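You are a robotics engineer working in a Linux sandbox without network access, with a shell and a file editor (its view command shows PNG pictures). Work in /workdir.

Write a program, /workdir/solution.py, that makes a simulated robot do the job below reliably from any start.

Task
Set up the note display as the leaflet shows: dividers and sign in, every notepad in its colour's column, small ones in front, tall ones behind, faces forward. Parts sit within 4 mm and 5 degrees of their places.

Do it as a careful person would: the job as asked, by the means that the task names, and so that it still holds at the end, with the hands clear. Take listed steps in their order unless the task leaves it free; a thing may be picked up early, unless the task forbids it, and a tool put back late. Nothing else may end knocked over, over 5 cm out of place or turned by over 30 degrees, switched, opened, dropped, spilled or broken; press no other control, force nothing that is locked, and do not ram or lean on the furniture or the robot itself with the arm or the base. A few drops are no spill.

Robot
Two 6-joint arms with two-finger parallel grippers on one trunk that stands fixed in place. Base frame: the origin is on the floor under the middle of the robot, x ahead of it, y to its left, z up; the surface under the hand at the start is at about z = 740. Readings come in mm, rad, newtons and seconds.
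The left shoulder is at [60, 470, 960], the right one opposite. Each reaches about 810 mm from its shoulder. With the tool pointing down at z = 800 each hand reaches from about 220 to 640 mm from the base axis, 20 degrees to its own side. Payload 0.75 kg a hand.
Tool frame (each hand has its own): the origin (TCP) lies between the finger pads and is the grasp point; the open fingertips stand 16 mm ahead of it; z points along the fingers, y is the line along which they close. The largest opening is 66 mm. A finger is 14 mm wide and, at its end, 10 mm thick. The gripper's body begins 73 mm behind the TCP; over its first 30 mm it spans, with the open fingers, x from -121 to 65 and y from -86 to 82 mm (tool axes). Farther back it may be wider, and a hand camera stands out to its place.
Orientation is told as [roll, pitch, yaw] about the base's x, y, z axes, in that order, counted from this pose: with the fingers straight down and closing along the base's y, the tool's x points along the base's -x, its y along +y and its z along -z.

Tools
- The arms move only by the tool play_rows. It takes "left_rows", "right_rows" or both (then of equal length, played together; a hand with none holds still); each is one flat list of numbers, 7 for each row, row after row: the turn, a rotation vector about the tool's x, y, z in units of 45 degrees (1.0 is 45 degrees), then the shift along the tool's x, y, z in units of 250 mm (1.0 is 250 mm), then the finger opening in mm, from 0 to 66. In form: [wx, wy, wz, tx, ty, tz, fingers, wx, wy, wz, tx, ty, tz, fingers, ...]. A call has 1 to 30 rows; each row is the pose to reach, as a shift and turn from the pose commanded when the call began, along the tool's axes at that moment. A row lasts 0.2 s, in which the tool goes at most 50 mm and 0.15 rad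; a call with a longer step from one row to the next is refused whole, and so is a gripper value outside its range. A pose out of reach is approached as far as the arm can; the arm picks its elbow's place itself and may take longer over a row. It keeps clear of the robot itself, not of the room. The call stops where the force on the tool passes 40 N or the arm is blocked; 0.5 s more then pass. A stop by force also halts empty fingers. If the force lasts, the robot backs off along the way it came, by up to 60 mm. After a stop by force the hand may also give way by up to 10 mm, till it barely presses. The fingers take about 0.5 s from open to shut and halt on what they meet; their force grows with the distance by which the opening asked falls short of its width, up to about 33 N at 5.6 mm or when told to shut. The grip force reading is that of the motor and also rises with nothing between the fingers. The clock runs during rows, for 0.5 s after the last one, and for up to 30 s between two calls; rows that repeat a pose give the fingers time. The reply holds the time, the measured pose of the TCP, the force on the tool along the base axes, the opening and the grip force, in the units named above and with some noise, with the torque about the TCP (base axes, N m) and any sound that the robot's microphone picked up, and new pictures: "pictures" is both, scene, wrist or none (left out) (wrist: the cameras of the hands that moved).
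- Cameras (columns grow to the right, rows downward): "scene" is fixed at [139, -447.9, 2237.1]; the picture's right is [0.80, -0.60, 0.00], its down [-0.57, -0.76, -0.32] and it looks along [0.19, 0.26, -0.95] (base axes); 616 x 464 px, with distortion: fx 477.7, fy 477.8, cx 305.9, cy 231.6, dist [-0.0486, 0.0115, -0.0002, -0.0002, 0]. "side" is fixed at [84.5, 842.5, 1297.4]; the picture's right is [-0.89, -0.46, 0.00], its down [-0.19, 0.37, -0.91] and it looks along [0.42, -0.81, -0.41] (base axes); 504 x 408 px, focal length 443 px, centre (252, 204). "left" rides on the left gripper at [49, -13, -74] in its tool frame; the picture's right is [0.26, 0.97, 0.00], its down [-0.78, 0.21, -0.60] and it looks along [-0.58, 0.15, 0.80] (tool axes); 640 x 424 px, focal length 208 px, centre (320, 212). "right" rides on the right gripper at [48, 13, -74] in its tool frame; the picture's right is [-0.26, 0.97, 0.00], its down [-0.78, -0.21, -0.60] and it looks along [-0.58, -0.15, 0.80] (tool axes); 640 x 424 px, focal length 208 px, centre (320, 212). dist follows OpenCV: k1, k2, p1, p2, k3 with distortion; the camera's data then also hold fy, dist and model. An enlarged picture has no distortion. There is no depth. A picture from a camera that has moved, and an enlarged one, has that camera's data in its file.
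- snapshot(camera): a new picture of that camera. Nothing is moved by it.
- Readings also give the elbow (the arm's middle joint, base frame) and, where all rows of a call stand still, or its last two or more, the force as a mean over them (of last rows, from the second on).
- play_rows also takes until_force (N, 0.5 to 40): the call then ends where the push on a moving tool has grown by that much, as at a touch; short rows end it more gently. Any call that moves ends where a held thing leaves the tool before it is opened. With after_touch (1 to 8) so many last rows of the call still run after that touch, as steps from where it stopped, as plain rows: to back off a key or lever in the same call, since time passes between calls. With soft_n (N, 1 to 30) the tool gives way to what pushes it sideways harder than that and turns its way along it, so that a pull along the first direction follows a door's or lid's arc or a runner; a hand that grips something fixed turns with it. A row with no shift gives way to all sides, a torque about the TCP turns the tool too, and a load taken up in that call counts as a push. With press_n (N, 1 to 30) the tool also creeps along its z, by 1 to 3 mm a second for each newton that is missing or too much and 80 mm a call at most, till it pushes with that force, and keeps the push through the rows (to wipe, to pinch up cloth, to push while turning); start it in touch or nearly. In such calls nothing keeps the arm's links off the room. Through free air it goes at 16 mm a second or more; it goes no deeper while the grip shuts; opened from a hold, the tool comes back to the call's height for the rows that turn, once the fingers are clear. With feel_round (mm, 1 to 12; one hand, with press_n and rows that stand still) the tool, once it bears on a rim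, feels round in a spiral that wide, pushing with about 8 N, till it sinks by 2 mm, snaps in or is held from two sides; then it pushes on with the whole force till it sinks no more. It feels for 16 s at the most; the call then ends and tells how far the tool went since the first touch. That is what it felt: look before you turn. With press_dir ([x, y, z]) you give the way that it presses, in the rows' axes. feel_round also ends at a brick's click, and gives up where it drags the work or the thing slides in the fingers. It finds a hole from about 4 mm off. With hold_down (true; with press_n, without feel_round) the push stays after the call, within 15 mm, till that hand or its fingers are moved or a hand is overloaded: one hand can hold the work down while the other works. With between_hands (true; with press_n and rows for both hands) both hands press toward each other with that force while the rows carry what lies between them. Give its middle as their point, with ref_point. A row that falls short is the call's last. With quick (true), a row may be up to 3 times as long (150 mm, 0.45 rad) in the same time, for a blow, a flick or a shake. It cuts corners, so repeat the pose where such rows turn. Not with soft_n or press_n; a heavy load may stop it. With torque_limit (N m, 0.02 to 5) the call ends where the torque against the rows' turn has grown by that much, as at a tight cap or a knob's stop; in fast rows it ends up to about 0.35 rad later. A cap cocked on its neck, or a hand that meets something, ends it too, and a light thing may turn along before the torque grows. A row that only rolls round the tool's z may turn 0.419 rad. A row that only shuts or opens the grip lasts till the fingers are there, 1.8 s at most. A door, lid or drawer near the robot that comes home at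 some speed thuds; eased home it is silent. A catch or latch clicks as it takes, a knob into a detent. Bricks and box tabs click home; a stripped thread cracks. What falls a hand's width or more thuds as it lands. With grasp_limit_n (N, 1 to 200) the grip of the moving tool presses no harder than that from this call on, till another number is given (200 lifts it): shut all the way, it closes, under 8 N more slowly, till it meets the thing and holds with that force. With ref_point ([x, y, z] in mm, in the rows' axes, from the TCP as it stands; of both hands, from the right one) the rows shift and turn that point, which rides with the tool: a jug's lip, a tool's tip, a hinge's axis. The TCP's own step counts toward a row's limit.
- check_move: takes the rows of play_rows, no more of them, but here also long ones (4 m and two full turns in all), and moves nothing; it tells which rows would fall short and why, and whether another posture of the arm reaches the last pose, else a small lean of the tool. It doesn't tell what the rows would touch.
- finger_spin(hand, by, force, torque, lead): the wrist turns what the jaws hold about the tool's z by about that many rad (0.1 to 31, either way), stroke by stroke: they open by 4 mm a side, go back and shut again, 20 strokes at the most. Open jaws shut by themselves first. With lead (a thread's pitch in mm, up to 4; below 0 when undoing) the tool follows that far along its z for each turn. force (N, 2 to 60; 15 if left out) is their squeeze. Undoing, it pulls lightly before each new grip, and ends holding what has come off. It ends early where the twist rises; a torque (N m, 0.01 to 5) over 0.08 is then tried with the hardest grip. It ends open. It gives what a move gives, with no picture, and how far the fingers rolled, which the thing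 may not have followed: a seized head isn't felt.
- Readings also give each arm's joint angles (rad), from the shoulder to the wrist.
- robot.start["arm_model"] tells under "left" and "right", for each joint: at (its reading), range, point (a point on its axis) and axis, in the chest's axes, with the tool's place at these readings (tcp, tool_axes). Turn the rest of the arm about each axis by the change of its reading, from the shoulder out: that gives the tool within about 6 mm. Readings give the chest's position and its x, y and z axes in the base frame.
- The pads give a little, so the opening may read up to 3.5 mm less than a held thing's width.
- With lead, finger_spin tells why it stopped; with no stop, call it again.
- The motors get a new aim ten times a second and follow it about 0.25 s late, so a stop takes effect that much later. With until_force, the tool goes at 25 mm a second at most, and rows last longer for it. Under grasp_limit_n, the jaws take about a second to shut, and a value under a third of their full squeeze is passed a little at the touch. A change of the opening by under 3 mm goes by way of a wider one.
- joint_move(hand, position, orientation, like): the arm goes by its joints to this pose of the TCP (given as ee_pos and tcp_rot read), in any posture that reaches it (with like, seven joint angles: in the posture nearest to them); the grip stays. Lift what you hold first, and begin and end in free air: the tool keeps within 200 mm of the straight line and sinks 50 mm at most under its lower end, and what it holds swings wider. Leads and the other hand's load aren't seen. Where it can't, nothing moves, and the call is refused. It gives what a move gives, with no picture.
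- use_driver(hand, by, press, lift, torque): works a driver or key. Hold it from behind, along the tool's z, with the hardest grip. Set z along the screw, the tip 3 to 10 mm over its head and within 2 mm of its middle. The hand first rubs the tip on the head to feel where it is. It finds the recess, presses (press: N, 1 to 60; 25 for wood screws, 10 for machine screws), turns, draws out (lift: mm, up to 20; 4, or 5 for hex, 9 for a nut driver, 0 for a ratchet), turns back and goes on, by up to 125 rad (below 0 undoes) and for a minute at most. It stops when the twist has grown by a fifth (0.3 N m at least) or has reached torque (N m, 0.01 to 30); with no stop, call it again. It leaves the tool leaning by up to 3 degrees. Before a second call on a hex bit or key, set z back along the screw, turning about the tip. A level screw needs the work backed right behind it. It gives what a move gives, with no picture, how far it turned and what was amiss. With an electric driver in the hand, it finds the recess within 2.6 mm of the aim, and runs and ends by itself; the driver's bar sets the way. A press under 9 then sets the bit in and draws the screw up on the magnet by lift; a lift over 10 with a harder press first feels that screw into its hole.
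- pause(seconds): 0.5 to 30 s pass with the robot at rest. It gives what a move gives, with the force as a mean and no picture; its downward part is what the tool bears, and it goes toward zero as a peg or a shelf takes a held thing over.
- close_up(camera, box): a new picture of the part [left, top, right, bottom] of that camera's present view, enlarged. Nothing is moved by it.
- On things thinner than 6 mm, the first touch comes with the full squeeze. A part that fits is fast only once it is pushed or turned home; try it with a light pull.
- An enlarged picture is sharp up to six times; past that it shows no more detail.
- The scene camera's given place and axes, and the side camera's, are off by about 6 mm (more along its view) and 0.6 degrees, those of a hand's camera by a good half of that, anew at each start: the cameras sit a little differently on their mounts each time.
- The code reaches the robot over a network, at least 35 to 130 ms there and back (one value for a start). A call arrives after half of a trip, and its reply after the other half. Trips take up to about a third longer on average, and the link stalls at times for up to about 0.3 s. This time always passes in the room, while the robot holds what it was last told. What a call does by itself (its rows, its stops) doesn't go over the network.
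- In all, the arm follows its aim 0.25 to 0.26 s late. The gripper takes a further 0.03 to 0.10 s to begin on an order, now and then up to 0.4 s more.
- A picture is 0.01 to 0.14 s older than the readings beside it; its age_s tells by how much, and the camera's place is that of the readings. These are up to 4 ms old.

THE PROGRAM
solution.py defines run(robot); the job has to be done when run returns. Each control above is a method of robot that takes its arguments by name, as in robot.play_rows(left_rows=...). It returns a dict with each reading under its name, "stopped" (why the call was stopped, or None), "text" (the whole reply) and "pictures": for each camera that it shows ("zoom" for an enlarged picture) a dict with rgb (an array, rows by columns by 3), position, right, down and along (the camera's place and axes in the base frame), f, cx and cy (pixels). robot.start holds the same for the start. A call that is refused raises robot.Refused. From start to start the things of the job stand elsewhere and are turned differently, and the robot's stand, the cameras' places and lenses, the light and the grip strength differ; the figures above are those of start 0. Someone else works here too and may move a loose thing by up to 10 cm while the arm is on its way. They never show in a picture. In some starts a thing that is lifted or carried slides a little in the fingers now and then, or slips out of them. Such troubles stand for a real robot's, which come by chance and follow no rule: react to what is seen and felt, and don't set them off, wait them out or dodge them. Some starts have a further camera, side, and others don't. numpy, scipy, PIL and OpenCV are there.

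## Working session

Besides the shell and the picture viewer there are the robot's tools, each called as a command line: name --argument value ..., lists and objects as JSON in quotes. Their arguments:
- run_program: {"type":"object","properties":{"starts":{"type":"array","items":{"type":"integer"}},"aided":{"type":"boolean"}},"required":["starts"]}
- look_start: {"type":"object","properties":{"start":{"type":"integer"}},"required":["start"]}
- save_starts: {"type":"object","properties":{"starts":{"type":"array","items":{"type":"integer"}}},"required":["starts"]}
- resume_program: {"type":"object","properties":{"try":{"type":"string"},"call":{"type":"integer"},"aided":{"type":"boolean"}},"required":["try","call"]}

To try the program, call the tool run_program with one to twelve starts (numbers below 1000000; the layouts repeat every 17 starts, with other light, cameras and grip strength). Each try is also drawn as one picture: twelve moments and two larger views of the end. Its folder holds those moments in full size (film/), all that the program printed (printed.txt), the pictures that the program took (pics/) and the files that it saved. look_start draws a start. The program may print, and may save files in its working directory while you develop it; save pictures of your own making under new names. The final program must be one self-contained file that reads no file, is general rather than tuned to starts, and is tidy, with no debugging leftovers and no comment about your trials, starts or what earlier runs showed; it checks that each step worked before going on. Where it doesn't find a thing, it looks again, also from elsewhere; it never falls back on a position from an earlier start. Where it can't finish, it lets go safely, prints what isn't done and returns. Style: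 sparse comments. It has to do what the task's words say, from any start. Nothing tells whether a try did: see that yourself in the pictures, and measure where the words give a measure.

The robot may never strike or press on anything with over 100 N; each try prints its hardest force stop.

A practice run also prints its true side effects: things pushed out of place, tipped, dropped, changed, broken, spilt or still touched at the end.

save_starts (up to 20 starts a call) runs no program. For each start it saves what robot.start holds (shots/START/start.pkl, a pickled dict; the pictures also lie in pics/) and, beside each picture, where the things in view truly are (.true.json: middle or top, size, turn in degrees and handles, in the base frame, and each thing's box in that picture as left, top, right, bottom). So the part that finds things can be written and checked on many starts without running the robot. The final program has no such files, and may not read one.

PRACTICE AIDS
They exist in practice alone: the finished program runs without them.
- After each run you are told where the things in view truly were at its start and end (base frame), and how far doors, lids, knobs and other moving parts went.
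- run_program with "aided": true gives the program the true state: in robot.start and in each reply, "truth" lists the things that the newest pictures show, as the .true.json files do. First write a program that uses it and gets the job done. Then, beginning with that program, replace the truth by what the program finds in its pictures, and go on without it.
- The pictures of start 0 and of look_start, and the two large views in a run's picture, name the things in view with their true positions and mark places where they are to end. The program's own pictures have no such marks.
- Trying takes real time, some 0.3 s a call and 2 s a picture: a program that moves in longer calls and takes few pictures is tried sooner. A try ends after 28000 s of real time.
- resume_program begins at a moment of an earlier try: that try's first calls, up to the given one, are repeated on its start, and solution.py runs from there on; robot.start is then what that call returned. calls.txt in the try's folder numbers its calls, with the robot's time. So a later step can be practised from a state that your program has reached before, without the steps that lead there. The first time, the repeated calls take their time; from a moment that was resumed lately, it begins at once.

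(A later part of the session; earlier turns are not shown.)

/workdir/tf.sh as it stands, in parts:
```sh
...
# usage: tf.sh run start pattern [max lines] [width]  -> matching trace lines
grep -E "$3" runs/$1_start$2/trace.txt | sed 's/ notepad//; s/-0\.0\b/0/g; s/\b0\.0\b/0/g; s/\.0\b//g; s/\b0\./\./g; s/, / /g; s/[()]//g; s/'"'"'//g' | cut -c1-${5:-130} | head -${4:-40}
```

```bash
cd /workdir; for s in 48 49 50; do grep -E '^(TROUBLE|FOUND|MISSED|STOPPED|LAID|PLAN|SEEK)' runs/044_start$s/trace.txt | sed 's/ flip False//g; s/ notepad//; s/-0\.0\b/0/g; s/\.0\b//g; s/, / /g; s/[()]//g' | cut -c1-150; echo; done
```

```text
PLAN divider 1.94 |r tilt 50 lean 0 roll -1 th 4.8 at [0 -12 63] [0 1.5]
TROUBLE forced [0.1 65.9 33 4.2] [526.2 -8.3 854.9] call 67
PLAN divider 0.3 |r tilt 54 lean 0 roll -1 th 4.5 at [0 -11 65] [0 1.5]
TROUBLE forced [0 65.9 33.3 4.2] [526.3 -7.7 857.5] call 77
LAID divider 78.8 [-3.8 -45.1 -2 429 -109.5 745.3]
PLAN green tall 1.02 |r tilt 50 lean 0 roll -1 th 0.5 at [5 0 113] [0 1.5]
TROUBLE forced [0 65.9 32.6 0.5] [554.3 -140.8 883.3] call 104
PLAN green tall 0.3 |r tilt 50 lean 0 roll -1 th 0.8 at [5 -1 113] [0 1.5]
TROUBLE forced [0.1 65.9 33 0.5] [554.3 -139.3 883.7] call 113
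LAID green tall 79.87 [-9.6 -45.1 -3.9 426.6 13.2 749.5]
PLAN green square 5.61 |l tilt -50 lean -3 roll 1 th 0.5 at [2 20 86] |r tilt 20 lean -4 roll 1 th 0.5 at [1 -20 84] [0 1.5] [387.8 -63.4 887.5]
TROUBLE forced [0.1 21.1 31.8 0.1] [514.1 -139.1 862.8] call 172
PLAN green square 0.32 |r tilt 20 lean -4 roll 1 th 0.4 at [2 -20 85] [0 1.5]
TROUBLE forced [0.1 66.2 31.9 0.1] [515.2 -139.8 865.7] call 183
LAID green square 82.47 [16.3 44.8 -168.7 423.6 -189.3 763.6]
PLAN sign 5.7 |l tilt -30 lean 0 roll 1 th 4 at [0 0 60] |r tilt 60 lean 0 roll -1 th 4 at [0 -50 60] [0 1.5] [425.2 47.9 914.1]
TROUBLE forced [0 20.9 33.4 3.3] [603.3 -97.1 932] call 231
PLAN sign 1.49 |r tilt 60 lean -1 roll -1 th 3.6 at [0 -51 60] [0 1.5]
TROUBLE forced [0 65.8 32.8 3.3] [604.2 -94.4 939.2] call 240
LAID sign 86.74 [-20.3 -15.4 -2.9 421.2 9.7 774.5]

PLAN divider 1.7 |r tilt 50 lean 0 roll -1 th 4.8 at [0 -12 63] [0 1.5]
TROUBLE forced [0 66 33.3 4.1] [525.2 2.7 852.2] call 68
PLAN divider 0.3 |r tilt 52 lean 0 roll -1 th 4.4 at [0 -14 65] [0 1.5]
TROUBLE forced [0 66 32.9 4.1] [527.2 3.5 857.7] call 79
LAID divider 78.69 [-1.9 -45.3 -1.3 432.3 -96.7 747.3]
PLAN green tall 1.02 |r tilt 50 lean 0 roll -1 th 0.5 at [5 0 113] [0 1.5]
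TROUBLE the green tall slipped in the fingers [0 66 26 0] [565.3 -346.6 792.4] call 105
STOPPED right stopped in row 1 right hand: the held thing left the tool; the commanded pose is now the
SEEK green tall [565.4 -346.1 823.4] [566.4 -347.4 792.5] [3366 [543 -355 769] 2999 [565 -348 813] 442 [558 -130 857] 429 [406 -88 752] 300 [565 -346 
FOUND green tall 0.97 astray [0.5 -29.5 1.8 565.9 -349.5 758.5] T[-0.6 0.2 0.1]
PLAN green tall 2.79 |r tilt 60 lean 0 roll -1 th 0.5 at [5 -12 123] [0 1.5]
TROUBLE forced [0.2 66 31.6 0] [562.1 -129.9 891.9] call 202
LAID green tall 79.86 [-9.4 -45 -4.1 429.7 20.7 747.5]
PLAN green square 4 |r tilt 60 lean 0 roll -1 th 9.3 at [0 -22 60] [-3.5 4]
TROUBLE forced [0.2 66 32.9 9.3] [517.7 -132.6 856.5] call 237
PLAN green square 2.03 |r tilt 61 lean 0 roll -1 th 9.6 at [0 -20 60] [-3.5 4]
TROUBLE forced [0 66 32.6 9.3] [519 -131.7 860.3] call 246
LAID green square 78.87 [-76.4 -36.9 -31.3 405.3 -300.8 769.6]
PLAN sign 6.19 |l tilt -30 lean 0 roll 1 th 4 at [0 0 60] |r tilt 60 lean 0 roll -1 th 4 at [0 -50 60] [0 1.5] [428 47.9 914.1]
TROUBLE forced [0 21 33.3 3.3] [606.6 -87.2 930.2] call 297
PLAN sign 2.02 |r tilt 60 lean -1 roll -1 th 3.6 at [0 -50 58] [0 1.5]
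TROUBLE forced [0 65.9 32.6 3.3] [607.1 -85.4 937.4] call 306
LAID sign 86.09 [-30.2 -14.9 -4.3 420.4 13.5 788.5]

PLAN divider 2.29 |r tilt 50 lean 0 roll -1 th 4.8 at [0 8 77] [0 1.5]
TROUBLE forced [0.1 66.1 33 3.9] [535.4 -5.1 853.4] call 57
PLAN divider 1.45 |r tilt 49 lean 0 roll -1 th 4.2 at [0 10 80] [0 1.5]
TROUBLE forced [0.1 66.1 32.9 3.9] [532.4 -2.2 859.1] call 66
LAID divider 78.59 [0.4 -45.3 0.5 439.5 -102 744.4]
PLAN green tall 1.03 |r tilt 50 lean 0 roll -1 th 0.5 at [5 0 113] [0 1.5]
TROUBLE forced [0.1 66.1 32.9 0.1] [562.8 -136.7 882] call 96
PLAN green tall 0.33 |r tilt 50 lean 0 roll -1 th 0.4 at [5 0 117] [0 1.5]
TROUBLE forced [0.1 66.1 32.7 0.1] [562 -136.3 884.3] call 105
LAID green tall 79.86 [-8.9 -44.9 -3.5 435.2 18.8 749.8]
PLAN green square 5.76 |l tilt -50 lean -3 roll 1 th 0.5 at [2 20 86] |r tilt 20 lean -4 roll 1 th 0.5 at [1 -20 84] [0 1.5] [396.8 -63.4 887.5]
TROUBLE forced [0 20.9 29.9 0.1] [523 -136.4 864.3] call 162
PLAN green square 0.43 |r tilt 20 lean -4 roll 1 th 0.4 at [2 -19 84] [0 1.5]
TROUBLE forced [0 65.7 30.1 0.1] [524.2 -137.3 863.3] call 173
LAID green square 78.65 [62.5 0 -168.7 438.2 -252.8 742.9]
PLAN sign 6.27 |l tilt -30 lean 0 roll 1 th 4 at [0 25 60] |r tilt 60 lean 0 roll -1 th 4 at [0 -50 60] [0 1.5] [434.2 35.4 914.1]
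TROUBLE forced [0.1 21.1 33.1 3.5] [611.2 -90.6 935.2] call 216
PLAN sign 2.09 |r tilt 60 lean 0 roll -1 th 3.8 at [0 -50 61] [0 1.5]
TROUBLE forced [0.1 65.9 33 3.5] [610.9 -91.1 938] call 225
LAID sign 86.62 [-19.2 -15.4 -2.9 432.1 17.9 781]
```

View /workdir/runs/044_start49/film.png

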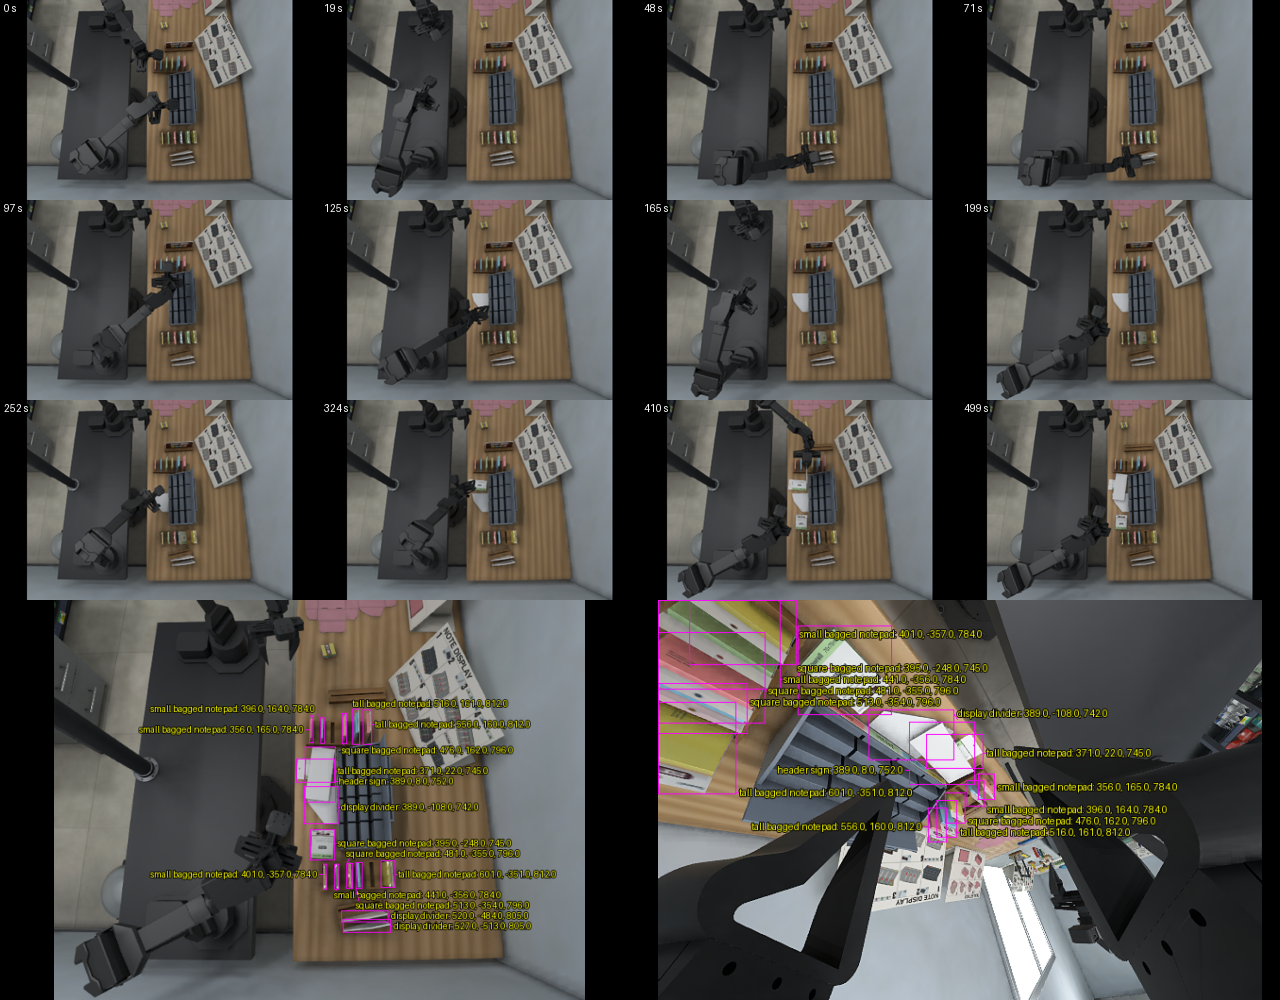

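```bash
cd /workdir; cat tidy.py; python3 tidy.py /tmp/final.py; python3 chk.py /tmp/final.py; grep -n "^# ---" /tmp/final.py; sed -n 1,190p /tmp/final.py
```

```text
"""Builds the final file from src/."""
import sys
names = 'a_geom b_model c_vision c_search d_kin e_arm f_world g_plan h_job'.split()
lines = [l for n in names for l in open(f'src/{n}.py').read().splitlines() if not l.rstrip().endswith('# dev')]
text = '\n'.join(lines).replace(' as refusal:', ':').replace('for repair in', 'for _ in') + '\n'
compile(text, 'solution.py', 'exec')
open(sys.argv[1] if len(sys.argv) > 1 else 'solution.py', 'w').write(text)
unused globals {'run', 'pad_shape'}
unused methods {'__str__'}
unread attrs set()
15:# ---------------------------------------------------------------- poses
94:# ---------------------------------------------------------------- solids
180:# ---------------------------------------------------------------- the things
261:# ---------------------------------------------------------------- pictures
625:# ---------------------------------------------------------------- looking for a part that fell
755:# ---------------------------------------------------------------- the arms' joints
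1139:# ---------------------------------------------------------------- the table and what stands on it
1454:# ---------------------------------------------------------------- choosing the grasps
1764:# ---------------------------------------------------------------- the job
"""Sets up the note display: dividers, tall, square and small notepads, then the sign.

Lengths are in mm. Every thing is a set of convex solids; their edges are fitted to the pictures, which
gives the true place of a hand, of what it holds and of the slot that this goes into.
"""
import itertools
import math

import cv2
import numpy as np
from scipy.linalg import block_diag, cho_factor, cho_solve
from scipy.spatial import ConvexHull
from scipy.spatial.transform import Rotation

# ---------------------------------------------------------------- poses

DEG = np.pi / 180
UP = np.array([0., 0., 1.])
norm = np.linalg.norm


def rot(v):
    angle = math.hypot(*v) + 1e-12
    x, y, z = (float(k) / angle for k in v)
    s, c = math.sin(angle), math.cos(angle)
    t = 1 - c
    return np.array([[t * x * x + c, t * x * y - s * z, t * x * z + s * y],
                     [t * x * y + s * z, t * y * y + c, t * y * z - s * x],
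                     [t * x * z - s * y, t * y * z + s * x, t * z * z + c]])


def rotvec(R):
    return Rotation.from_matrix(R[:3, :3]).as_rotvec()


def pose(R=None, p=(0, 0, 0)):
    T = np.eye(4)
    if R is not None:
        T[:3, :3] = R
    T[:3, 3] = p
    return T


def shift(x=0, y=0, z=0):
    return pose(None, (x, y, z))


def turn(x=0, y=0, z=0):
    return pose(rot(np.array([x, y, z]) * DEG))


def inv(T):
    return pose(T[:3, :3].T, -T[:3, :3].T @ T[:3, 3])


def twist(v):
    return pose(rot(v[:3]), v[3:])


def untwist(T):
    return np.r_[rotvec(T), T[:3, 3]]


def apply(T, points):
    return np.asarray(points, float) @ T[:3, :3].T + T[:3, 3]


def blend(A, B, s):
    return A @ twist(untwist(inv(A) @ B) * s)


def spread(degrees, mm, about=(0, 0, 0)):
    """The standard deviations of a pose as a matrix with one column for each way in which it is free."""
    s = np.r_[np.broadcast_to(degrees, 3) * DEG, np.broadcast_to(mm, 3)]
    L = np.eye(6)
    L[3:, :3] = np.cross(np.eye(3), about)
    return (L * s)[:, s > 0]


def widened(A, B):
    return np.linalg.cholesky(A @ A.T + B @ B.T)


def aimed(z, y, p):
    z = z / norm(z)
    x = np.cross(y, z) / norm(np.cross(y, z))
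    return pose(np.c_[x, np.cross(z, x), z], p)


def raised(T, height):
    return shift(z=height) @ T


# ---------------------------------------------------------------- solids

class Solid:
    def __init__(self, points, stuff, drawn=True):
        self.points, self.stuff, self.drawn = np.array(points, float), stuff, drawn
        planes = []
        for e in ConvexHull(self.points).equations:
            if not any(np.abs(e - p).max() < 1e-4 for p in planes):
                planes.append(e)
        self.planes = np.array(planes)
        on = np.abs(self.points @ self.planes[:, :3].T + self.planes[:, 3]) < 1e-4
        self.edges = []
        for i, j in itertools.combinations(range(len(on)), 2):
            both = self.planes[on[i] & on[j], :3]
            if len(both) >= 2 and both[0] @ both[1] < 0.995:
                self.edges.append((i, j, both[0], both[1]))


def box(x, y, z, stuff, drawn=True):
    return Solid(list(itertools.product(x, y, z)), stuff, drawn)


class Shape:
    """Solids, with points along their edges."""

    def __init__(self, solids, step=1.5):
        self.solids = solids
        most = max(len(s.planes) for s in solids)
        self.planes = np.array([np.resize(s.planes, (most, 4)) for s in solids])
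        rows = []
        for k, s in enumerate(solids):
            for i, j, a, b in s.edges:
                d = s.points[j] - s.points[i]
                n = max(2, int(norm(d) / step))
                for t in (np.arange(n) + .5) / n:
                    rows.append(np.r_[s.points[i] + t * d, d / n, a, b, k])
        rows = np.array(rows)
        self.at, self.step, self.side_a, self.side_b = np.split(rows[:, :12], 4, axis=1)
        self.owner = rows[:, 12].astype(int)
        self.drawn = np.array([s.drawn for s in solids])[self.owner]
        corners = np.vstack([s.points for s in solids])
        self.lo, self.hi = corners.min(0), corners.max(0)
        self.probes = np.vstack([corners, self.at[::4]])


class Node:
    """A frame, fixed to its parent, that may carry a shape."""

    def __init__(self, T, parent=None, shape=None):
        self.T, self.parent, self.shape = T, parent, shape
        self.colour, self.missing = None, False

    def world(self):
        return self.T if self.parent is None else self.parent.world() @ self.T

    def under(self, other):
        return self is other or (self.parent is not None and self.parent.under(other))

    def attach(self, parent):
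        T = self.world()
        self.parent, self.T = parent, T if parent is None else inv(parent.world()) @ T


def bounds(nodes):
    """The bodies' poses, and the middles and half sizes of upright boxes round them."""
    W = np.array([node.world() for node in nodes])
    lo, hi = np.array([(node.shape.lo, node.shape.hi) for node in nodes]).transpose(1, 0, 2)[..., None]
    return W, (W[:, :3, :3] @ (lo + hi))[..., 0] / 2 + W[:, :3, 3], (np.abs(W[:, :3, :3]) @ (hi - lo))[..., 0] / 2


def clearance(these, those, far=25.):
    """The least distance between two sets of bodies, up to far."""
    (A, middle_a, half_a), (B, middle_b, half_b) = bounds(these), bounds(those)
    apart = (np.abs(middle_a[:, None] - middle_b) - half_a[:, None] - half_b).max(2)
    for i, j in zip(*np.unravel_index(np.argsort(apart, None), apart.shape)):
        if apart[i, j] > max(far, 0):
            break
        for one, other, T in ((these[i], those[j], inv(B[j]) @ A[i]), (those[j], these[i], inv(A[i]) @ B[j])):
            p, shape = apply(T, one.shape.probes), other.shape
            p = p[np.maximum(shape.lo - p, p - shape.hi).max(1) < far]
            if len(p):
                depths = (shape.planes.reshape(-1, 4) @ np.vstack([p.T, np.ones(len(p))])).reshape(len(shape.planes), -1, len(p))
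                far = min(far, depths.max(1).min())
    return far


# ---------------------------------------------------------------- the things
# A part's frame: origin in the middle of its lower edge, x through it (its face looks along -x), z up.

TABLE = 740.
PITCH = 88.1
TIP = 17.4
ROWS = {'tall': (29.8, 50.), 'square': (-10.2, 30.), 'small': (-50.2, 10.)}
# The top of the paper, and x and z of the header card's lower and upper edge.
BLOCKS = {'tall': 101.6, 'square': 76.7, 'small': 51.7}
HEADERS = {'tall': ((5.1, 103.8), (5.1, 132.1)), 'square': ((1, 79), (2.6, 100.2)), 'small': ((1, 54.1), (2.6, 75.3))}
# The heights above its place at which a part's lower edge meets the first and the last rim on its way down.
```

```bash
cd /workdir; cat src/c_vision.py
```

```text
# ---------------------------------------------------------------- pictures

PAINT = {
    'wood': (150, 115, 75), 'rack': (105, 72, 38), 'case': (105, 113, 125), 'floor': (42, 40, 38),
    'hole': (40, 27, 15), 'white': (205, 203, 198), 'finger': (35, 35, 35), 'print': (60, 32, 26),
    'yellow': (190, 180, 75), 'blue': (115, 170, 195), 'green': (145, 190, 125), 'pink': (215, 125, 130),
}
CHROMA = np.eye(3) - 1 / 3


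class View:
    """A picture and the frame of the camera that took it."""

    def __init__(self, picture, camera):
        self.camera, self.f = camera, float(picture['f'])
        self.centre = np.array([picture['cx'], picture['cy']]) - .5
        rgb = np.ascontiguousarray(picture['rgb'][:, :, :3])
        if picture.get('dist') is not None:
            K = np.array([[self.f, 0, self.centre[0]], [0, self.f, self.centre[1]], [0, 0, 1]])
            rgb = cv2.undistort(rgb, K, np.array(picture['dist'], float))
        self.size = np.array(rgb.shape[1::-1])
        self.image = cv2.GaussianBlur(rgb.astype(np.float32), (0, 0), .7)
        self._gaps, self.hiders = None, []
        self.n = TRUTH.get('pics', 0) - 1  # dev

    def freeze(self, arms):
        """Keeps the camera and the arms as they are now, so that the view holds after they have moved."""
        self.camera = Node(self.camera.world())
        self.hiders = [Node(node.world(), None, node.shape) for arm in arms for node in arm.bodies]
        return self

    def project(self, local):
        return local[..., :2] / np.maximum(local[..., 2:], 1e-3) * self.f + self.centre

    def pixel(self, points):
        return self.project(apply(inv(self.camera.world()), points))

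    def rays(self, px):
        return np.c_[(px - self.centre) / self.f, np.ones(len(px))] @ self.camera.world()[:3, :3].T

    def inside(self, px, margin=3):
        return ((px > margin) & (px < self.size - 1 - margin)).all(-1)

    def colours(self, px):
        grid = px.reshape(len(px), -1, 2).astype(np.float32)
        got = cv2.remap(self.image, grid[..., 0], grid[..., 1], cv2.INTER_LINEAR, borderMode=cv2.BORDER_REPLICATE)
        return got.reshape(px.shape[:-1] + (3,))

    def gaps(self):
        """For 16 directions of rising brightness, and 8 without sign, the distance to the next such edge."""
        if self._gaps is None:
            soft = np.log(cv2.GaussianBlur(self.image, (0, 0), .7) + 15)
            gx, gy = (cv2.Sobel(soft, cv2.CV_32F, *d) / 8 for d in ((1, 0), (0, 1)))
            dx, dy = gx[..., 0], gy[..., 0]
            for k in (1, 2):
                steeper = gx[..., k] ** 2 + gy[..., k] ** 2 > dx ** 2 + dy ** 2
                dx, dy = np.where(steeper, gx[..., k], dx), np.where(steeper, gy[..., k], dy)
            y, x = np.nonzero(cv2.Canny((dx * 4000).astype(np.int16), (dy * 4000).astype(np.int16), 50, 100, L2gradient=True))
            dx, dy = dx[y, x], dy[y, x]
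            angle = np.arctan2(dy, dx) + np.pi * (dx * gx[y, x].sum(1) + dy * gy[y, x].sum(1) < 0)
            self._gaps = np.full((24, self.size[1] + 2, self.size[0] + 2), 255, np.uint8)
            for k in range(16):
                blank, like = np.ones(soft.shape[:2], np.uint8), np.cos(angle - k * np.pi / 8) > .945
                blank[y[like], x[like]] = 0
                self._gaps[k, 1:-1, 1:-1] = cv2.convertScaleAbs(np.minimum(cv2.distanceTransform(blank, cv2.DIST_L2, 3), 64), alpha=4, beta=-.4)
            self._gaps[16:] = np.minimum(self._gaps[:8], self._gaps[8:16])
        return self._gaps


def close_view(robot, name, wide, points, least=.2):
    """An enlarged picture of the part of a view that holds these points."""
    px = wide.pixel(points)
    lo, hi = np.clip(px.min(0), 0, wide.size), np.clip(px.max(0), 0, wide.size)
    half = wide.size * np.clip(((hi - lo) / wide.size).max(), least, 1) / 2
    middle = np.clip((lo + hi) / 2, half, wide.size - half)
    reply = robot.close_up(camera=name, box=np.round(np.r_[middle - half, middle + half]).astype(int).tolist())
    return View(reply['pictures']['zoom'], wide.camera)


def cast(origin, rays, bodies):
    """Where rays first meet the bodies: distance in ray lengths, body, solid and the face's normal."""
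    n = len(rays)
    depth, body, solid, normal = np.full(n, np.inf), np.full(n, -1), np.zeros(n, int), np.tile(UP, (n, 1))
    frames, middles, halves = bounds(bodies)
    middles -= origin
    along = middles @ (rays / norm(rays, axis=1, keepdims=True)).T
    passing = np.maximum(along, 0) ** 2 >= ((middles ** 2).sum(1) - (halves ** 2).sum(1))[:, None]
    for b in np.flatnonzero(passing.any(1)):
        W, shape, near = frames[b], bodies[b].shape, np.flatnonzero(passing[b])
        o, d = (origin - W[:3, 3]) @ W[:3, :3], W[:3, :3].T @ rays[near].T + 1e-12
        t0, t1 = (shape.lo - o)[:, None] / d, (shape.hi - o)[:, None] / d
        within = np.maximum(np.minimum(t0, t1).max(0), 0) <= np.maximum(t0, t1).min(0)
        if not within.any():
            continue
        near, planes = near[within], shape.planes
        slope = planes[..., :3] @ d[:, within] + 3e-14
        t = -(planes[..., :3] @ o + planes[..., 3])[..., None] / slope
        entering = np.where(slope < 0, t, -np.inf)
        enter = entering.max(1)
        enter[(enter > np.where(slope > 0, t, np.inf).min(1)) | (enter < 0)] = np.inf
        closer = np.flatnonzero(enter.min(0) < depth[near])
        k, hit = enter[:, closer].argmin(0), near[closer]
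        depth[hit], body[hit], solid[hit] = enter[k, closer], b, k
        normal[hit] = planes[k, entering[k, :, closer].argmax(1), :3] @ W[:3, :3].T
    return depth, body, solid, normal


def stuff_at(bodies, body, solid):
    names = [node.colour if s.stuff == 'paper' else s.stuff for node in bodies for s in node.shape.solids] + [None]
    starts = np.cumsum([0] + [len(node.shape.solids) for node in bodies])
    return np.array(names, dtype='U8')[starts[body] + solid]


class Marks:
    """The points on the bodies' edges that a view should show, and the change of colour expected across each."""

    def __init__(self, view, bodies, spacing=5., only=None):
        self.view, self.bodies = view, bodies + view.hiders
        bodies, C = self.bodies, view.camera.world()
        eye, found = C[:3, 3], []
        for b, node in enumerate(bodies):
            if only is not None and node not in only:
                continue
            s, M = node.shape, inv(C) @ node.world()
            local, ray = apply(M, s.at), s.at - inv(M)[:3, 3]
            px = view.project(local)
            length = norm(view.project(local + s.step @ M[:3, :3].T) - px, axis=1)
            ok = (s.drawn & (local[:, 2] > 15) & view.inside(px, 6) & (length * local[:, 2] > .25 * view.f)
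                  & (np.minimum((ray * s.side_a).sum(1), (ray * s.side_b).sum(1)) < 0))
            i = np.flatnonzero(ok)
            i = i[np.diff(np.floor(np.cumsum(np.r_[spacing / 2, length[i]]) / spacing)) > 0]
            found.append(np.c_[np.full(len(i), b), s.owner[i], s.at[i], s.step[i]])
        found = np.vstack(found)
        self.body, self.solid = found[:, 0].astype(int), found[:, 1].astype(int)
        self.at, self.step = found[:, 2:5], found[:, 5:]
        self.update()
        rays = view.rays(self.px)
        self.keep((cast(eye, rays, bodies)[0] - self.depth) * norm(rays, axis=1) > -.6)
        rays = view.rays(np.vstack([self.px - 1.5 * self.normal, self.px + 1.5 * self.normal]))
        depth, body, solid, normal = cast(eye, rays, bodies)
        stuff = stuff_at(bodies, body, solid)
        ground = eye + rays * ((TABLE - eye[2]) / np.minimum(rays[:, 2], -1e-6))[:, None]
        stuff[(body < 0) & (norm(ground - np.tile(self.world, (2, 1)), axis=1) < 110)] = 'wood'
        names, which = np.unique(stuff, return_inverse=True)
        paint = np.log([PAINT.get(n, (np.nan,) * 3) for n in names]).reshape(-1, 3)[which] + .3 * (np.clip(normal[:, 2:], -.5, 1) - 1)
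        (sa, sb), (na, nb), (pa, pb), (da, db) = (np.split(a, 2) for a in (stuff, normal, paint, depth))
        own = stuff_at(bodies, self.body, self.solid)
        flat = (sa == sb) & ((na * nb).sum(1) > .9)
        hidden = (sa == 'mask') | (sb == 'mask') | (((sa == 'finger') | (sb == 'finger')) & (own != 'finger'))
        self.change = np.nan_to_num(pb - pa)
        self.change[(sa == sb) & (np.abs(na[:, 2] - nb[:, 2]) < .5)] = 0
        self.change[sa == 'finger'], self.change[sb == 'finger'] = 1, -1
        self.keep(~hidden & ~(flat & (np.abs(np.minimum(da, 1e5) - np.minimum(db, 1e5)) < 8))
                  & ~((sa == 'finger') & (sb == 'finger')))

    def keep(self, which):
        for name in ('body', 'solid', 'at', 'step', 'world', 'depth', 'px', 'normal', 'change'):
            if hasattr(self, name):
                setattr(self, name, getattr(self, name)[which])

    def update(self):
        W = np.array([node.world() for node in self.bodies])[self.body]
        self.world = np.einsum('nij,nj->ni', W[:, :3, :3], self.at) + W[:, :3, 3]
        local = apply(inv(self.view.camera.world()), self.world)
        self.depth, self.px = local[:, 2], self.view.project(local)
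        along = self.view.pixel(self.world + .1 * np.einsum('nij,nj->ni', W[:, :3, :3], self.step)) - self.px
        self.normal = along[:, ::-1] * [-1, 1] / norm(along, axis=1, keepdims=True)

    def kinds(self):
        """Which of the view's maps of gaps each point belongs to."""
        bright = self.change.mean(1)
        turned = np.arctan2(self.normal[:, 1], self.normal[:, 0]) + np.pi * (bright < 0)
        kind = np.round(turned / (np.pi / 8)).astype(int) % 16
        return np.where(np.abs(bright) > .25, kind, 16 + kind % 8)

    def motion(self, free):
        """How far each point moves in the picture for each free way of the frames."""
        view, columns = self.view, []
        C = view.camera.world()
        for node, L in free:
            W = node.world()
            sign = np.array([b.under(node) for b in self.bodies], float)[self.body] - view.camera.under(node)
            w, v = (W[:3, :3] @ L[:3]).T, (W[:3, :3] @ L[3:]).T
            columns.append((np.cross(w[None], (self.world - W[:3, 3])[:, None]) + v) * sign[:, None, None])
        d = np.concatenate(columns, 1) @ C[:3, :3]
        return (view.f * d[..., :2] - (self.px - view.centre)[:, None] * d[..., 2:]) / self.depth[:, None, None]

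    def edges(self, reach):
        """The edges that cross each point's normal: their offsets and how well they suit."""
        s = np.arange(-reach - 3, reach + 3.1, .5)
        line = self.px[:, None] + s[:, None] * self.normal[:, None]
        along = self.normal[:, None, ::-1] * [1, -1]
        strip = sum(self.view.colours(line + a * along) for a in (-2, -1, 0, 1, 2)) / 5
        slope = norm(strip[:, 2:] - strip[:, :-2], axis=2)
        a, b, c = slope[:, 2:-4], slope[:, 3:-3], slope[:, 4:-2]
        offset = s[4:-4] + .25 * np.clip((c - a) / np.maximum(2 * b - a - c, 1e-6), -1, 1)
        change = np.log((strip[:, 7:-1] + 10) / (strip[:, 1:-7] + 10))
        strength = b / (strip[:, 4:-4].mean(2) + 15)
        weight = np.where((b >= a) & (b > c) & (strength > .015), strength / (strength + .06), 0)
        scale = CHROMA + .6 / 3
        seen, meant = change @ scale, (self.change @ scale)[:, None]
        size = norm(meant, axis=2)
        agree = (seen * meant).sum(2) / (norm(seen, axis=2) * size + 1e-9)
        weight *= np.where(size > .05, np.clip(.55 + .7 * agree, .05, 1), .7) * self.view.inside(line[:, 4:-4], 2)
        best = np.argsort(-weight, 1)[:, :5]
        return np.take_along_axis(offset, best, 1), np.take_along_axis(weight, best, 1)


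class Fit:
    """Moves free frames, each with its spread, till the bodies' edges lie on those of the views."""

    def __init__(self, views, bodies, free, only=None):
        self.views, self.bodies, self.free, self.only = views, bodies, free, only
        self.rest = [node.T.copy() for node, L in free]
        self.cuts = np.cumsum([0] + [L.shape[1] for node, L in free])
        self.d = np.zeros(self.cuts[-1])
        self.score, self.hits = 0., []
        self.cov = np.eye(len(self.d))

    def set(self, d):
        self.d = d
        for (node, L), T, a, b in zip(self.free, self.rest, self.cuts, self.cuts[1:]):
            node.T = T @ twist(L @ d[a:b])

    def marks(self, spacing):
        found = [Marks(view, self.bodies, spacing, self.only) for view in self.views]
        return [m for m in found if len(m.px)]

    def guesses(self, count=4, tries=6000, spacing=9., width=1.3):
        """The best few values of the free frames by distance to edges of like direction, with their scores."""
        marks = self.marks(spacing)
        if not marks:
            return []
        rng = np.random.default_rng(0)
        parts = []
        for m in marks:
            m.keep(rng.permutation(len(m.px))[:350])
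            parts.append((m, m.motion(self.free), m.kinds()))
        J = np.concatenate([j for m, j, kind in parts])
        gain, axes = np.linalg.eigh(np.einsum('nki,nli->kl', J, J) / len(J))
        gain = np.sqrt(np.maximum(gain, 1e-9))

        def rate(D, radius):
            table = np.exp(-.5 * (np.arange(256) / 4 / radius) ** 2).astype(np.float32)
            total = 0
            for m, j, kind in parts:
                gaps = m.view.gaps()
                x, y = (np.clip(m.px[:, i] + 1.5 + (D - self.d) @ j[..., i].T, 0, m.view.size[i] + 1).astype(np.int32)
                        for i in (0, 1))
                total = total + table[gaps[kind, y, x]].sum(1)
            return total / len(J) - .002 * (D ** 2).sum(1)

        radius = np.clip(gain.max() / 5, 1.5, 5)
        D = self.d + rng.normal(size=(tries, len(gain))) * width * np.minimum(1, gain / radius) @ axes.T
        while True:
            order = np.argsort(-rate(D, radius))[:600]
            kept = []
            for d in D[order]:
                if all(norm((d - k) @ axes * gain) > 2.2 * radius for k in kept):
                    kept.append(d)
                    if len(kept) == 3 * count:
                        break
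            if radius < 1.3:
                kept = np.array(kept[:count])
                return list(zip(rate(kept, radius), kept))
            step = np.minimum(.7 * radius / gain, .6)
            D = np.vstack([k + np.vstack([0 * k, rng.normal(size=(200, len(gain))) * step @ axes.T]) for k in kept])
            radius *= .72

    def refine(self, reaches=(6, 3), spacing=5.):
        for reach in reaches:
            marks = self.marks(spacing)
            if not marks:
                self.score, self.hits = 0., []
                return self
            J = np.concatenate([np.einsum('nki,ni->nk', m.motion(self.free), m.normal) for m in marks])
            offset, weight = (np.concatenate(a) for a in zip(*(m.edges(reach) for m in marks)))
            noise = np.concatenate([np.hypot(.6, .2 * m.view.f / m.depth) for m in marks])
            step = np.zeros(len(self.d))
            for wide in np.r_[np.linspace(reach * .45, 0, 7), 0, 0]:
                miss = offset - (J @ step)[:, None]
                sigma = np.hypot(noise, wide)
                like = weight * np.exp(-.5 * (miss / sigma[:, None]) ** 2)
                like /= like.sum(1, keepdims=True) + .12
                w = 1 / (2.5 * sigma) ** 2
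                H = J.T @ (J * (w * like.sum(1))[:, None]) + np.eye(len(step))
                step += np.linalg.solve(H, J.T @ (w * (like * miss).sum(1)) - self.d - step)
            self.set(self.d + step)
        self.cov, self.score = np.linalg.inv(H), like.sum(1).mean()
        self.hits = list(zip(marks, np.split(like.sum(1), np.cumsum([len(m.px) for m in marks]))))
        return self

    def share(self, nodes, camera=None):
        """The share of these bodies' edges that lie on edges of the pictures (of one camera, if given)."""
        wanted = np.array([body in nodes for body in self.bodies])
        hits = np.concatenate([[]] + [hit[wanted[m.body]] for m, hit in self.hits if camera in (None, m.view.camera)])
        return hits.sum() / (len(hits) + 2)

    def weaker_share(self, part, camera):
        """The lesser share of a part's level and of its upright edges: if it has slid along the one kind, those still fit."""
        found, meant = np.full(2, 4.), np.full(2, 8.)
        for m, hit in self.hits:
            if m.view.camera is camera:
                weights = m.step[:, 1:] ** 2 * (m.body == self.bodies.index(part))[:, None]
                found, meant = found + hit @ weights, meant + weights.sum(0)
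        return (found / meant).min()

    def search(self, count=3, **options):
        results = []
        for d in [self.d] + [d for rating, d in self.guesses(count, **options)]:
            self.set(d)
            self.refine((5, 3), 9.)
            results.append((self.score - .002 * self.d @ self.d, self.d))
        self.set(max(results, key=lambda r: r[0])[1])
        return self.refine((4, 3))

    def spread_of(self, node):
        k = [n for n, L in self.free].index(node)
        a, b = self.cuts[k:k + 2]
        return self.free[k][1] @ np.linalg.cholesky(self.cov[a:b, a:b])


def best_fit(views, bodies, part, doubt, starts, carrier=()):
    """The best of the fits of one part from these poses; a frame that carries it may be free as well."""
    rated = []
    for T in starts:
        part.T = T
        fit = Fit(views, bodies, [*carrier, (part, doubt)], [part])
        rated.append((max(fit.guesses(1, 1500) + [(0, None)], key=lambda g: g[0])[0] if len(starts) > 3 else 0, len(rated), fit))
    found = []
    for rating, i, fit in sorted(rated, reverse=True)[:3]:
        fit.set(fit.d)
        found.append((fit.search().share([part]), i, fit))
    fit = max(found)[2]
    fit.set(fit.d)
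    return fit


def comb(view, root, bodies, xs, ys, yaws, step=4., count=5):
    """Looks over a patch of the table for a thing that stands on it, puts it there and gives the score."""
    grid = np.array(list(itertools.product(np.arange(*xs, step), np.arange(*ys, step), [0])), np.float32)
    middle, C, found = grid.mean(0), view.camera.world(), []
    radius = .6 * step * view.f / norm(C[:3, 3] - middle - TABLE * UP)
    table = np.exp(-.5 * (np.arange(256) / 4 / radius) ** 2).astype(np.float32)
    offsets = ((grid - middle) @ C[:3, :3]).astype(np.float32)[:, None]
    for yaw in yaws:
        root.T = shift(middle[0], middle[1], TABLE) @ turn(z=yaw)
        m = Marks(view, bodies, 7.)
        if not len(m.px):
            continue
        m.keep(np.random.default_rng(0).permutation(len(m.px))[:220])
        px = view.project(apply(inv(C), m.world).astype(np.float32) + offsets)
        x, y = (np.clip(px[..., i] + 1.5, 0, view.size[i] + 1).astype(np.int32) for i in (0, 1))
        rating = table[view.gaps()[m.kinds(), y, x]].mean(1)
        found += [(rating[i], *grid[i, :2], yaw) for i in np.argsort(-rating)[:30]]
    kept, results = [], [(0., root.T)]
    for rating, x, y, yaw in sorted(found, reverse=True):
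        if len(kept) < count and all(np.hypot(x - a, y - b) + 2 * abs(yaw - c) > 14 for a, b, c in kept):
            kept.append((x, y, yaw))
            root.T = shift(x, y, TABLE) @ turn(z=yaw)
            results.append((Fit([view], bodies, [(root, spread((.5, .5, 3), 5))]).refine((5, 3, 3)).score, root.T))
    score, root.T = max(results, key=lambda r: r[0])
    return score
```

```bash
cd /workdir; cat src/f_world.py
```

```text
# ---------------------------------------------------------------- the table and what stands on it

class Part(Node):
    def __init__(self, kind, rack, x):
        super().__init__(shift(x, 0, 6), rack, SHAPES[kind])
        self.kind, self.rack, self.home, self.goal = kind, rack, self.T, None
        self.middle = (self.shape.lo + self.shape.hi) / 2
        self.doubtful, self.sighted, self.tries, self.missed, self.trouble = False, None, 0, [], 'it is not in its place'

    def near(self, T, degrees, mm):
        """Whether the part's turn and its middle are so near to those of this pose."""
        M = inv(T) @ self.world()
        return norm(rotvec(M)) < degrees * DEG and norm(apply(M, self.middle) - self.middle) < mm

    def lying(self):
        return self.parent is None and bool(abs(self.T[2, 0]) > .8)

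    def slots(self):
        return self.rack.T @ self.home, self.goal.world()

    def seated(self):
        return self.goal is not None and self.parent is self.goal and not self.doubtful and self.near(self.goal.world(), 4.6, 3.7)

    def lodge(self):
        """Ties the part, as it lies, to its rack, to its place or to neither."""
        home, goal = self.slots()
        self.attach(self.rack if self.near(home, 3, 3) else self.goal if self.near(goal, 12, 20) else None)

    def __str__(self):
        return f'{self.colour} {self.kind} notepad' if self.kind in ROWS else self.kind


def corners(xs, ys, zs):
    return np.array(list(itertools.product(xs, ys, zs)), float)


def upright(point, T):
    """The pose on the table under this point that is turned about the vertical like T."""
    return shift(*point[:2], TABLE) @ turn(z=rotvec(T)[2] / DEG)


def match_colours(samples):
    """The order of the four colours that suits these four samples best, whatever the colour of the light."""
    seen = np.log(np.array(samples, float) + 5) @ CHROMA
    meant = np.log([PAINT[c] for c in COLOURS]) @ CHROMA
    seen, meant = seen - seen.mean(0), meant - meant.mean(0)
    rated = sorted((-(seen * meant[list(p)]).sum() / (norm(seen) * norm(meant) + 1e-9), p) for p in itertools.permutations(range(4)))
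    return [COLOURS[i] for i in rated[0][1]], -rated[0][0]


class World:
    def __init__(self, robot):
        self.robot = robot
        self.arms = self.left, self.right = Arm(robot, 'left'), Arm(robot, 'right')
        self.display = Node(np.eye(4), None, SHAPES['display'])
        self.racks, self.parts = [], []
        pads = [(kind, x) for kind, x in zip(np.repeat(['small', 'square', 'tall'], 2), range(-100, 101, 40))]
        for name, content in (('pad rack', pads), ('pad rack', pads), ('divider rack', [('divider', x) for x in (-30, 0, 30)]),
                              ('sign rack', [('sign', 0)])):
            self.racks.append(Node(np.eye(4), None, SHAPES[name]))
            self.parts += [Part(str(kind), self.racks[-1], x) for kind, x in content]
        self.room = [Node(np.eye(4), self.display, shape) for shape in ROOM] + [Node(np.eye(4), None, STAND)]
        self.scene, self.sights, self.first_clues = Node(np.eye(4)), {}, []

    def other(self, arm):
        return self.left if arm is self.right else self.right

    def things(self):
        return [node for node in [self.display] + self.racks + self.parts if not node.missing and not (node.parent or node).missing]

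    def group(self, root):
        return [node for node in self.things() if node.under(root)]

    def parts_near(self, point):
        return [part for part in self.parts if not part.missing and part.near(shift(*point), 360, 200)]

    def prop_of(self, part):
        """The pad of its own size that a pad leans on, if any: their headers then leave no room for a finger."""
        W = part.world()
        if part.kind in ROWS and .3 < abs(W[2, 0]) < .8 and W[2, 2] > .55:
            lean = W[:2, 2] / norm(W[:2, 2])
            return next((other for other in self.parts_near(W[:3, 3]) if other.kind == part.kind and other is not part
                         and norm((other.world() - W)[:2, 3] - 40 * lean) < 22), None)

    def bodies(self):
        return self.things() + self.left.bodies + self.right.bodies

    def park_pose(self, arm):
        return shift(130, -200 * arm.side, 1100) @ turn(z=60 * arm.side) @ pose(DOWN)

    def scene_view(self):
        picture = self.robot.snapshot(camera='scene')['pictures']['scene']
        if not self.scene.T[:3, 3].any():
            self.scene.T = camera_pose(picture)
        return View(picture, self.scene)

    def find(self, wide, root, view, xs, ys, yaws):
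        """Finds a thing in a view; failing that, in new pictures of the patches around."""
        bodies = self.group(root)
        score, best = comb(view, root, bodies, xs, ys, yaws), root.T
        for dx, dy in ((0, 0), (0, 1), (0, -1), (-1, 0), (1, 0)):
            if score > .6:
                break
            at = np.add(xs, dx * 130), np.add(ys, dy * 130)
            again = close_view(self.robot, 'scene', wide, corners(at[0] + [-110, 110], at[1] + [-110, 110], (TABLE, TABLE + 120)))
            rating = comb(again, root, bodies, *at, yaws, count=8)
            if rating > score + .03:
                score, best, view = rating, root.T, again
        root.T, root.missing, self.sights[root] = best, score < .42, view

    def window(self, rack):
        xs, ys, yaws = RACK_SIDES[self.racks.index(rack)]
        return xs + self.display.T[0, 3], ys + self.display.T[1, 3], yaws

    def survey(self):
        for arm in self.arms:
            if not any(arm.jump(raised(self.park_pose(arm), h)) for h in (0, 25, -25)):
                raise Trouble('the arms cannot be moved out of the view')
        wide = self.scene_view()

        def patch(xs, ys):
            return close_view(self.robot, 'scene', wide, corners(xs, ys, (TABLE, TABLE + 120)))

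        self.find(wide, self.display, patch((320, 660), (-400, 120)), (380, 600), (-260, 20), range(-9, 10, 3))
        if self.display.missing:
            raise Trouble('the display was not found')
        x, y = self.display.T[:2, 3]
        left, right = patch((x - 210, x + 150), (y + 170, y + 500)), patch((x - 210, x + 180), (y - 530, y - 170))
        for rack, view in zip(self.racks, (left, right, right, left)):
            self.find(wide, rack, view, *self.window(rack))
        self.name_colours()
        for root in self.sights:
            eye, p = self.scene.T[:3, 3], root.T[:3, 3]
            root.T = upright(p + (p - eye) * (TABLE - p[2]) / (p[2] - eye[2]), root.T)
        free = [(self.scene, spread(.7, (7, 7, 12)))] + [(root, spread((0, 0, 3), (20, 20, 0))) for root in self.sights]
        Fit(list(dict.fromkeys(self.sights.values())), self.things(), free).refine((5, 4, 3), 7.)
        trace('survey', self.display.T[:3, 3], [p.colour for p in self.parts[:12]])  # dev

    def table_views(self):
        wide = self.scene_view()
        return [close_view(self.robot, 'scene', wide, apply(self.display.T, corners((-260, 170), (y - 210, y + 210), (0, 100)))).freeze(self.arms)
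                for y in (-360, 0, 380)]

    def clues(self, view, stuffs=(), before=None):
        return Clues(view, self.things() + view.hiders + self.room, stuffs, before)

    def follow_rack(self, rack):
        """Finds a rack anew if it has been moved."""
        wide, T, bodies = self.scene_view(), rack.T, self.group(rack)
        view = close_view(self.robot, 'scene', wide, T[:3, 3] + corners((-220, 220), (-220, 220), (0, 120)))
        stayed = Fit([view], bodies, [(rack, spread((0, 0, 1), (3, 3, 0)))]).refine((4, 3)).score
        yaw = rotvec(T)[2] / DEG
        if stayed > .6 or comb(view, rack, bodies, *(T[:2, 3:4] + [-115, 115]), yaw + np.arange(-45, 46, 3)) < max(.5, stayed + .12):
            rack.T = T
        else:
            self.stand_rack(rack, [view])
        trace('rack', stayed, deg(inv(T) @ rack.T))  # dev

    def find_rack(self, rack, views):
        """Finds a missing rack in the views of other cameras."""
        rack.missing = False
        found = [(comb(view, rack, self.group(rack), *self.window(rack), count=10), i, rack.T) for i, view in enumerate(views)]
        trace('find_rack', [(round(f[0], 2), deg(f[2]).round(1).tolist()) for f in found])  # dev
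        if not found or max(found)[0] < .5:
            raise Trouble('a rack was not found')
        score, i, rack.T = max(found)
        self.sights[rack] = views[i]
        self.stand_rack(rack, views)
        self.name_colours()

    def stand_rack(self, rack, views):
        rack.T = upright(rack.T[:3, 3], rack.T)
        Fit(views, self.things(), [(rack, spread((0, 0, 2), (6, 6, 0)))], self.group(rack)).refine((5, 3))

    def review(self, views, parts):
        """Refits the parts that may have been knocked. One that isn't seen in its place is left in doubt."""
        for part in parts:
            T, bodies = part.T, self.things()
            if sum(len(Marks(view, bodies, 5., [part]).px) for view in views) < 40:
                continue
            stayed = Fit(views, bodies, [(part, spread(.6, .8))], [part]).refine((4, 3)).score
            part.T, knocked = T, 0.
            if stayed < .62:
                leaning = [T @ shift(z=9) @ turn(y=angle) @ shift(z=-9) for angle in (-11, 0, 11)]
                knocked = best_fit(views, bodies, part, spread((2, 4, 2), 2, (0, 0, 12)), leaning).score
                if knocked > max(.6, stayed + .2):
                    part.lodge()
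                else:
                    part.T, part.doubtful = T, stayed < .35
            trace('  review', part, stayed, knocked, deg(inv(T) @ part.T) if part.parent else 'astray', part.doubtful)  # dev

    def locate(self, outline, clues, point, last):
        """Rates the poses of a missing part about this point, and gives the best with its rating."""
        part, views, others = outline.part, [clue.view for clue in clues], self.things()

        def rated(T):
            part.T = T
            fit = Fit(views, others + [part], [(part, spread(3, 3, part.middle))], [part]).search()
            hits = np.concatenate([[]] + [hit for marks, hit in fit.hits])
            likely = .2 * any(part.near(T, 3, 3) for T in part.slots()) - .05 * norm(gap(last, part.T)[:3])
            cover = outline.cover(clues)
            trace('    rated', len(hits), hits.mean() if len(hits) else 0, cover, likely, deg(part.T))  # dev
            return hits.sum() / (len(hits) + 60) + cover - .3 * (cover < .06) + likely, part.T

        slots = [T for T in part.slots() if norm(apply(T, part.middle) - point) < 90]
        found = [rated(T) for T in slots]
        if not any(rating > 1.35 for rating, T in found):
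            found += [rated(T @ shift(z=13) @ turn(y=angle)) for T in slots for angle in (-32, 32) if part.kind in ROWS]
            found += [rated(T) for T in outline.poses(clues, others, point)]
            best, centre = max(found, key=lambda f: f[0]), part.shape.solids[0].points.mean(0)
            found += [rated(best[1] @ shift(*centre) @ turn(*angles) @ shift(*-centre))
                      for angles in SYMMETRIES.get(part.kind, ()) if best[0] > .5]
        rating, part.T = max(found, key=lambda f: f[0])
        trace('  locate', part, rating, deg(part.T), [overlay('locate', c.view, self.things() + [part], [part]) for c in clues])  # dev
        return rating, part.T

    def assign(self, columns):
        """Gives each part its place and lists them in the leaflet's order."""
        order = []
        dividers = sorted((p for p in self.parts if p.kind == 'divider'), key=lambda p: -p.world()[1, 3])
        for part, y in zip(dividers, (PITCH, 0, -PITCH)):
            part.goal = Node(shift(-.6, y, 10.2) @ turn(z=-90), self.display)
            order.append(part)
        for kind, (x, z) in ROWS.items():
            for k, colour in enumerate(columns):
                part = next(p for p in self.parts if (p.kind, p.colour) == (kind, colour))
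                part.goal = Node(shift(x, (1.5 - k) * PITCH - .3 * np.sign(1.5 - k) * (k in (0, 3)), z), self.display)
                order.append(part)
        self.parts[-1].goal = Node(shift(77.8, 0, 154.8), self.display)
        return order + self.parts[-1:]

    def name_colours(self):
        if any(rack.missing for rack in self.racks[:2]):
            return
        for kind in ROWS:
            pads, samples = [p for p in self.parts if p.kind == kind], []
            for pad in pads:
                view, top = self.sights[pad.rack], BLOCKS[kind]
                spots = np.vstack([corners((-3, -1), range(-32, 33, 4), [top]), corners([-4.7], range(-32, 33, 8), range(25, int(top), 5))])
                px = view.pixel(apply(pad.world(), spots))
                depth, body, solid, normal = cast(view.camera.world()[:3, 3], view.rays(px), self.group(pad.rack))
                rgb = view.colours(px[(body == self.group(pad.rack).index(pad)) & (solid == 0)] if (solid == 0).sum() > 9 else px)
                samples.append(np.median(rgb[np.argsort(-rgb.max(1))[:max(8, len(rgb) // 2)]], 0))
            colours, rating = match_colours(samples)
            trace('colours', kind, colours, rating)  # dev
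            for pad, colour in zip(pads, colours):
                pad.colour = colour

    def calibrate(self, arm):
        """Finds from the fingers in its pictures how the hand's camera sits on its mount."""
        doubt = spread(.6, 4.)
        for opening in (66, 24):
            if arm.grip != opening:
                arm.squeeze(opening)
            view = arm.view()
            fit = Fit([view], arm.bodies, [(arm.camera, doubt)]).search()
            fit.views = [view, arm.view(apply(arm.tool.T, corners((-15, 15), (-opening / 2 - 18, opening / 2 + 18), (-20, 22))))]
            doubt = fit.refine((3, 3)).spread_of(arm.camera) * 1.5
            trace('mount', arm.hand, fit.score, deg(arm.camera.T), overlay('mount', fit.views[1], arm.bodies))  # dev
        for opening in (0, 8, 0, 8, 0):
            arm.squeeze(opening)
            arm.empty_force += arm.force / 3 * (opening == 0)
            trace('empty', arm.force, arm.opening)  # dev

    def align(self, arm, fixed, close):
        """Takes a hand's pictures and fits its pose to the things that stand still, if need be within a wider spread."""
        views, T, doubt, found = [arm.view()], arm.tool.T, arm.doubt(), []
        for L in (doubt, widened(doubt, spread(1.5, 5)), widened(doubt, spread(3, 10))):
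            arm.tool.T = T
            fit = Fit(views[:1], self.bodies(), [(arm.tool, L)], fixed)
            fit.search() if found or norm(L[:3]) > 2 * DEG else fit.refine((7, 4), 7.)
            if close is not None:
                fit.views = views = views[:1] + (views[1:] or [arm.view(close())])
                fit.refine((5, 3), 7.)
            found.append((fit.score - .04 * len(found), len(found), fit))
            if fit.score > .66:
                break
        if len(found) > 1: trace('  wider', arm.hand, [round(f[2].score, 2) for f in found])  # dev
        arm.tool.T = T
        return max(found)[2]

    def look(self, arms, part=None, doubt=None, close=None, starts=()):
        """Fits the hands' true poses, the racks and, within its spread of doubt about these starts, one part to new pictures."""
        before, state = [arm.tool.T for arm in arms], state_of(self)  # dev
        fixed = [node for node in self.things() if node is not part and not any(node is arm.held for arm in self.arms)]
        hands, bodies = [self.align(arm, fixed, close) for arm in arms], self.bodies()
        views, loose = [view for fit in hands for view in fit.views], [(part, doubt)] if part else []
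        frames = [fit.free[0] for fit in hands] + [(rack, spread((0, 0, .3), (.8, .8, 0))) for rack in self.racks]
        d = np.concatenate([fit.d for fit in hands] + [np.zeros(3 * len(self.racks))])
        scenery = Fit(views, bodies, frames, fixed)
        scenery.set(d)
        if part:
            own = best_fit(views, bodies, part, doubt, list(starts) or [part.T], frames[:len(arms) > 1 and part is arms[0].held])
            d[:own.cuts[-2]] += own.d[:own.cuts[-2]]
            d, part.T = np.r_[d, own.d[own.cuts[-2]:]], own.rest[-1]
        scenery.set(scenery.d * 0)
        fit = Fit(views, bodies, frames + loose, self.things())
        fit.set(d)
        fit.refine((7, 5, 3) if part and norm(own.d[:own.cuts[-2]]) > 1 else (3,))
        fit.good = all(fit.share(fixed, arm.camera) > .48 for arm in arms)
        for arm, T in zip(arms, before):  # dev
            trace('  look', arm.hand, fit.share(fixed, arm.camera), deg(inv(T) @ arm.tool.T), [(round(fit.share([n], arm.camera), 2), deg(inv(fit.rest[-1]) @ n.T).round(1).tolist(), truth_error(n)) for n, L in loose], overlay(arm.hand, hands[arms.index(arm)].views[-1], self.bodies(), self.things()))  # dev
        remember(self, views, state, fit.free)  # dev
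        if fit.good:
            for arm in arms:
                arm.learn(fit.spread_of(arm.tool))
            if part and fit.share([part]) > .6:
                part.sighted = part.world()
        else:
            fit.set(fit.d * 0)
        return fit

    def still_view(self, arm, points):
        """A close view of these points whose camera has been fitted to it, as a list that is empty if that failed."""
        fit = self.look([arm], close=lambda: points)
        return [fit.views[1].freeze(self.arms)] if fit.good else []

    def read_labels(self, arm):
        """The colours of the columns, from the labels on the display's front."""
        D = self.display.T
        view = arm.view(apply(D, corners([-76], (-180, 180), (0, 32))))
        samples = []
        for k in range(4):
            px = view.pixel(apply(D, corners([-76.3], np.arange(-34, 35, 2) + (1.5 - k) * PITCH, range(8, 27, 2))))
            rgb = view.colours(px)
            samples.append(np.median(rgb[np.argsort(-rgb.max(1))[:len(rgb) * 2 // 3]], 0))
        trace('labels', *match_colours(samples), overlay('labels', view, self.bodies(), self.things()))  # dev
        return match_colours(samples)
```

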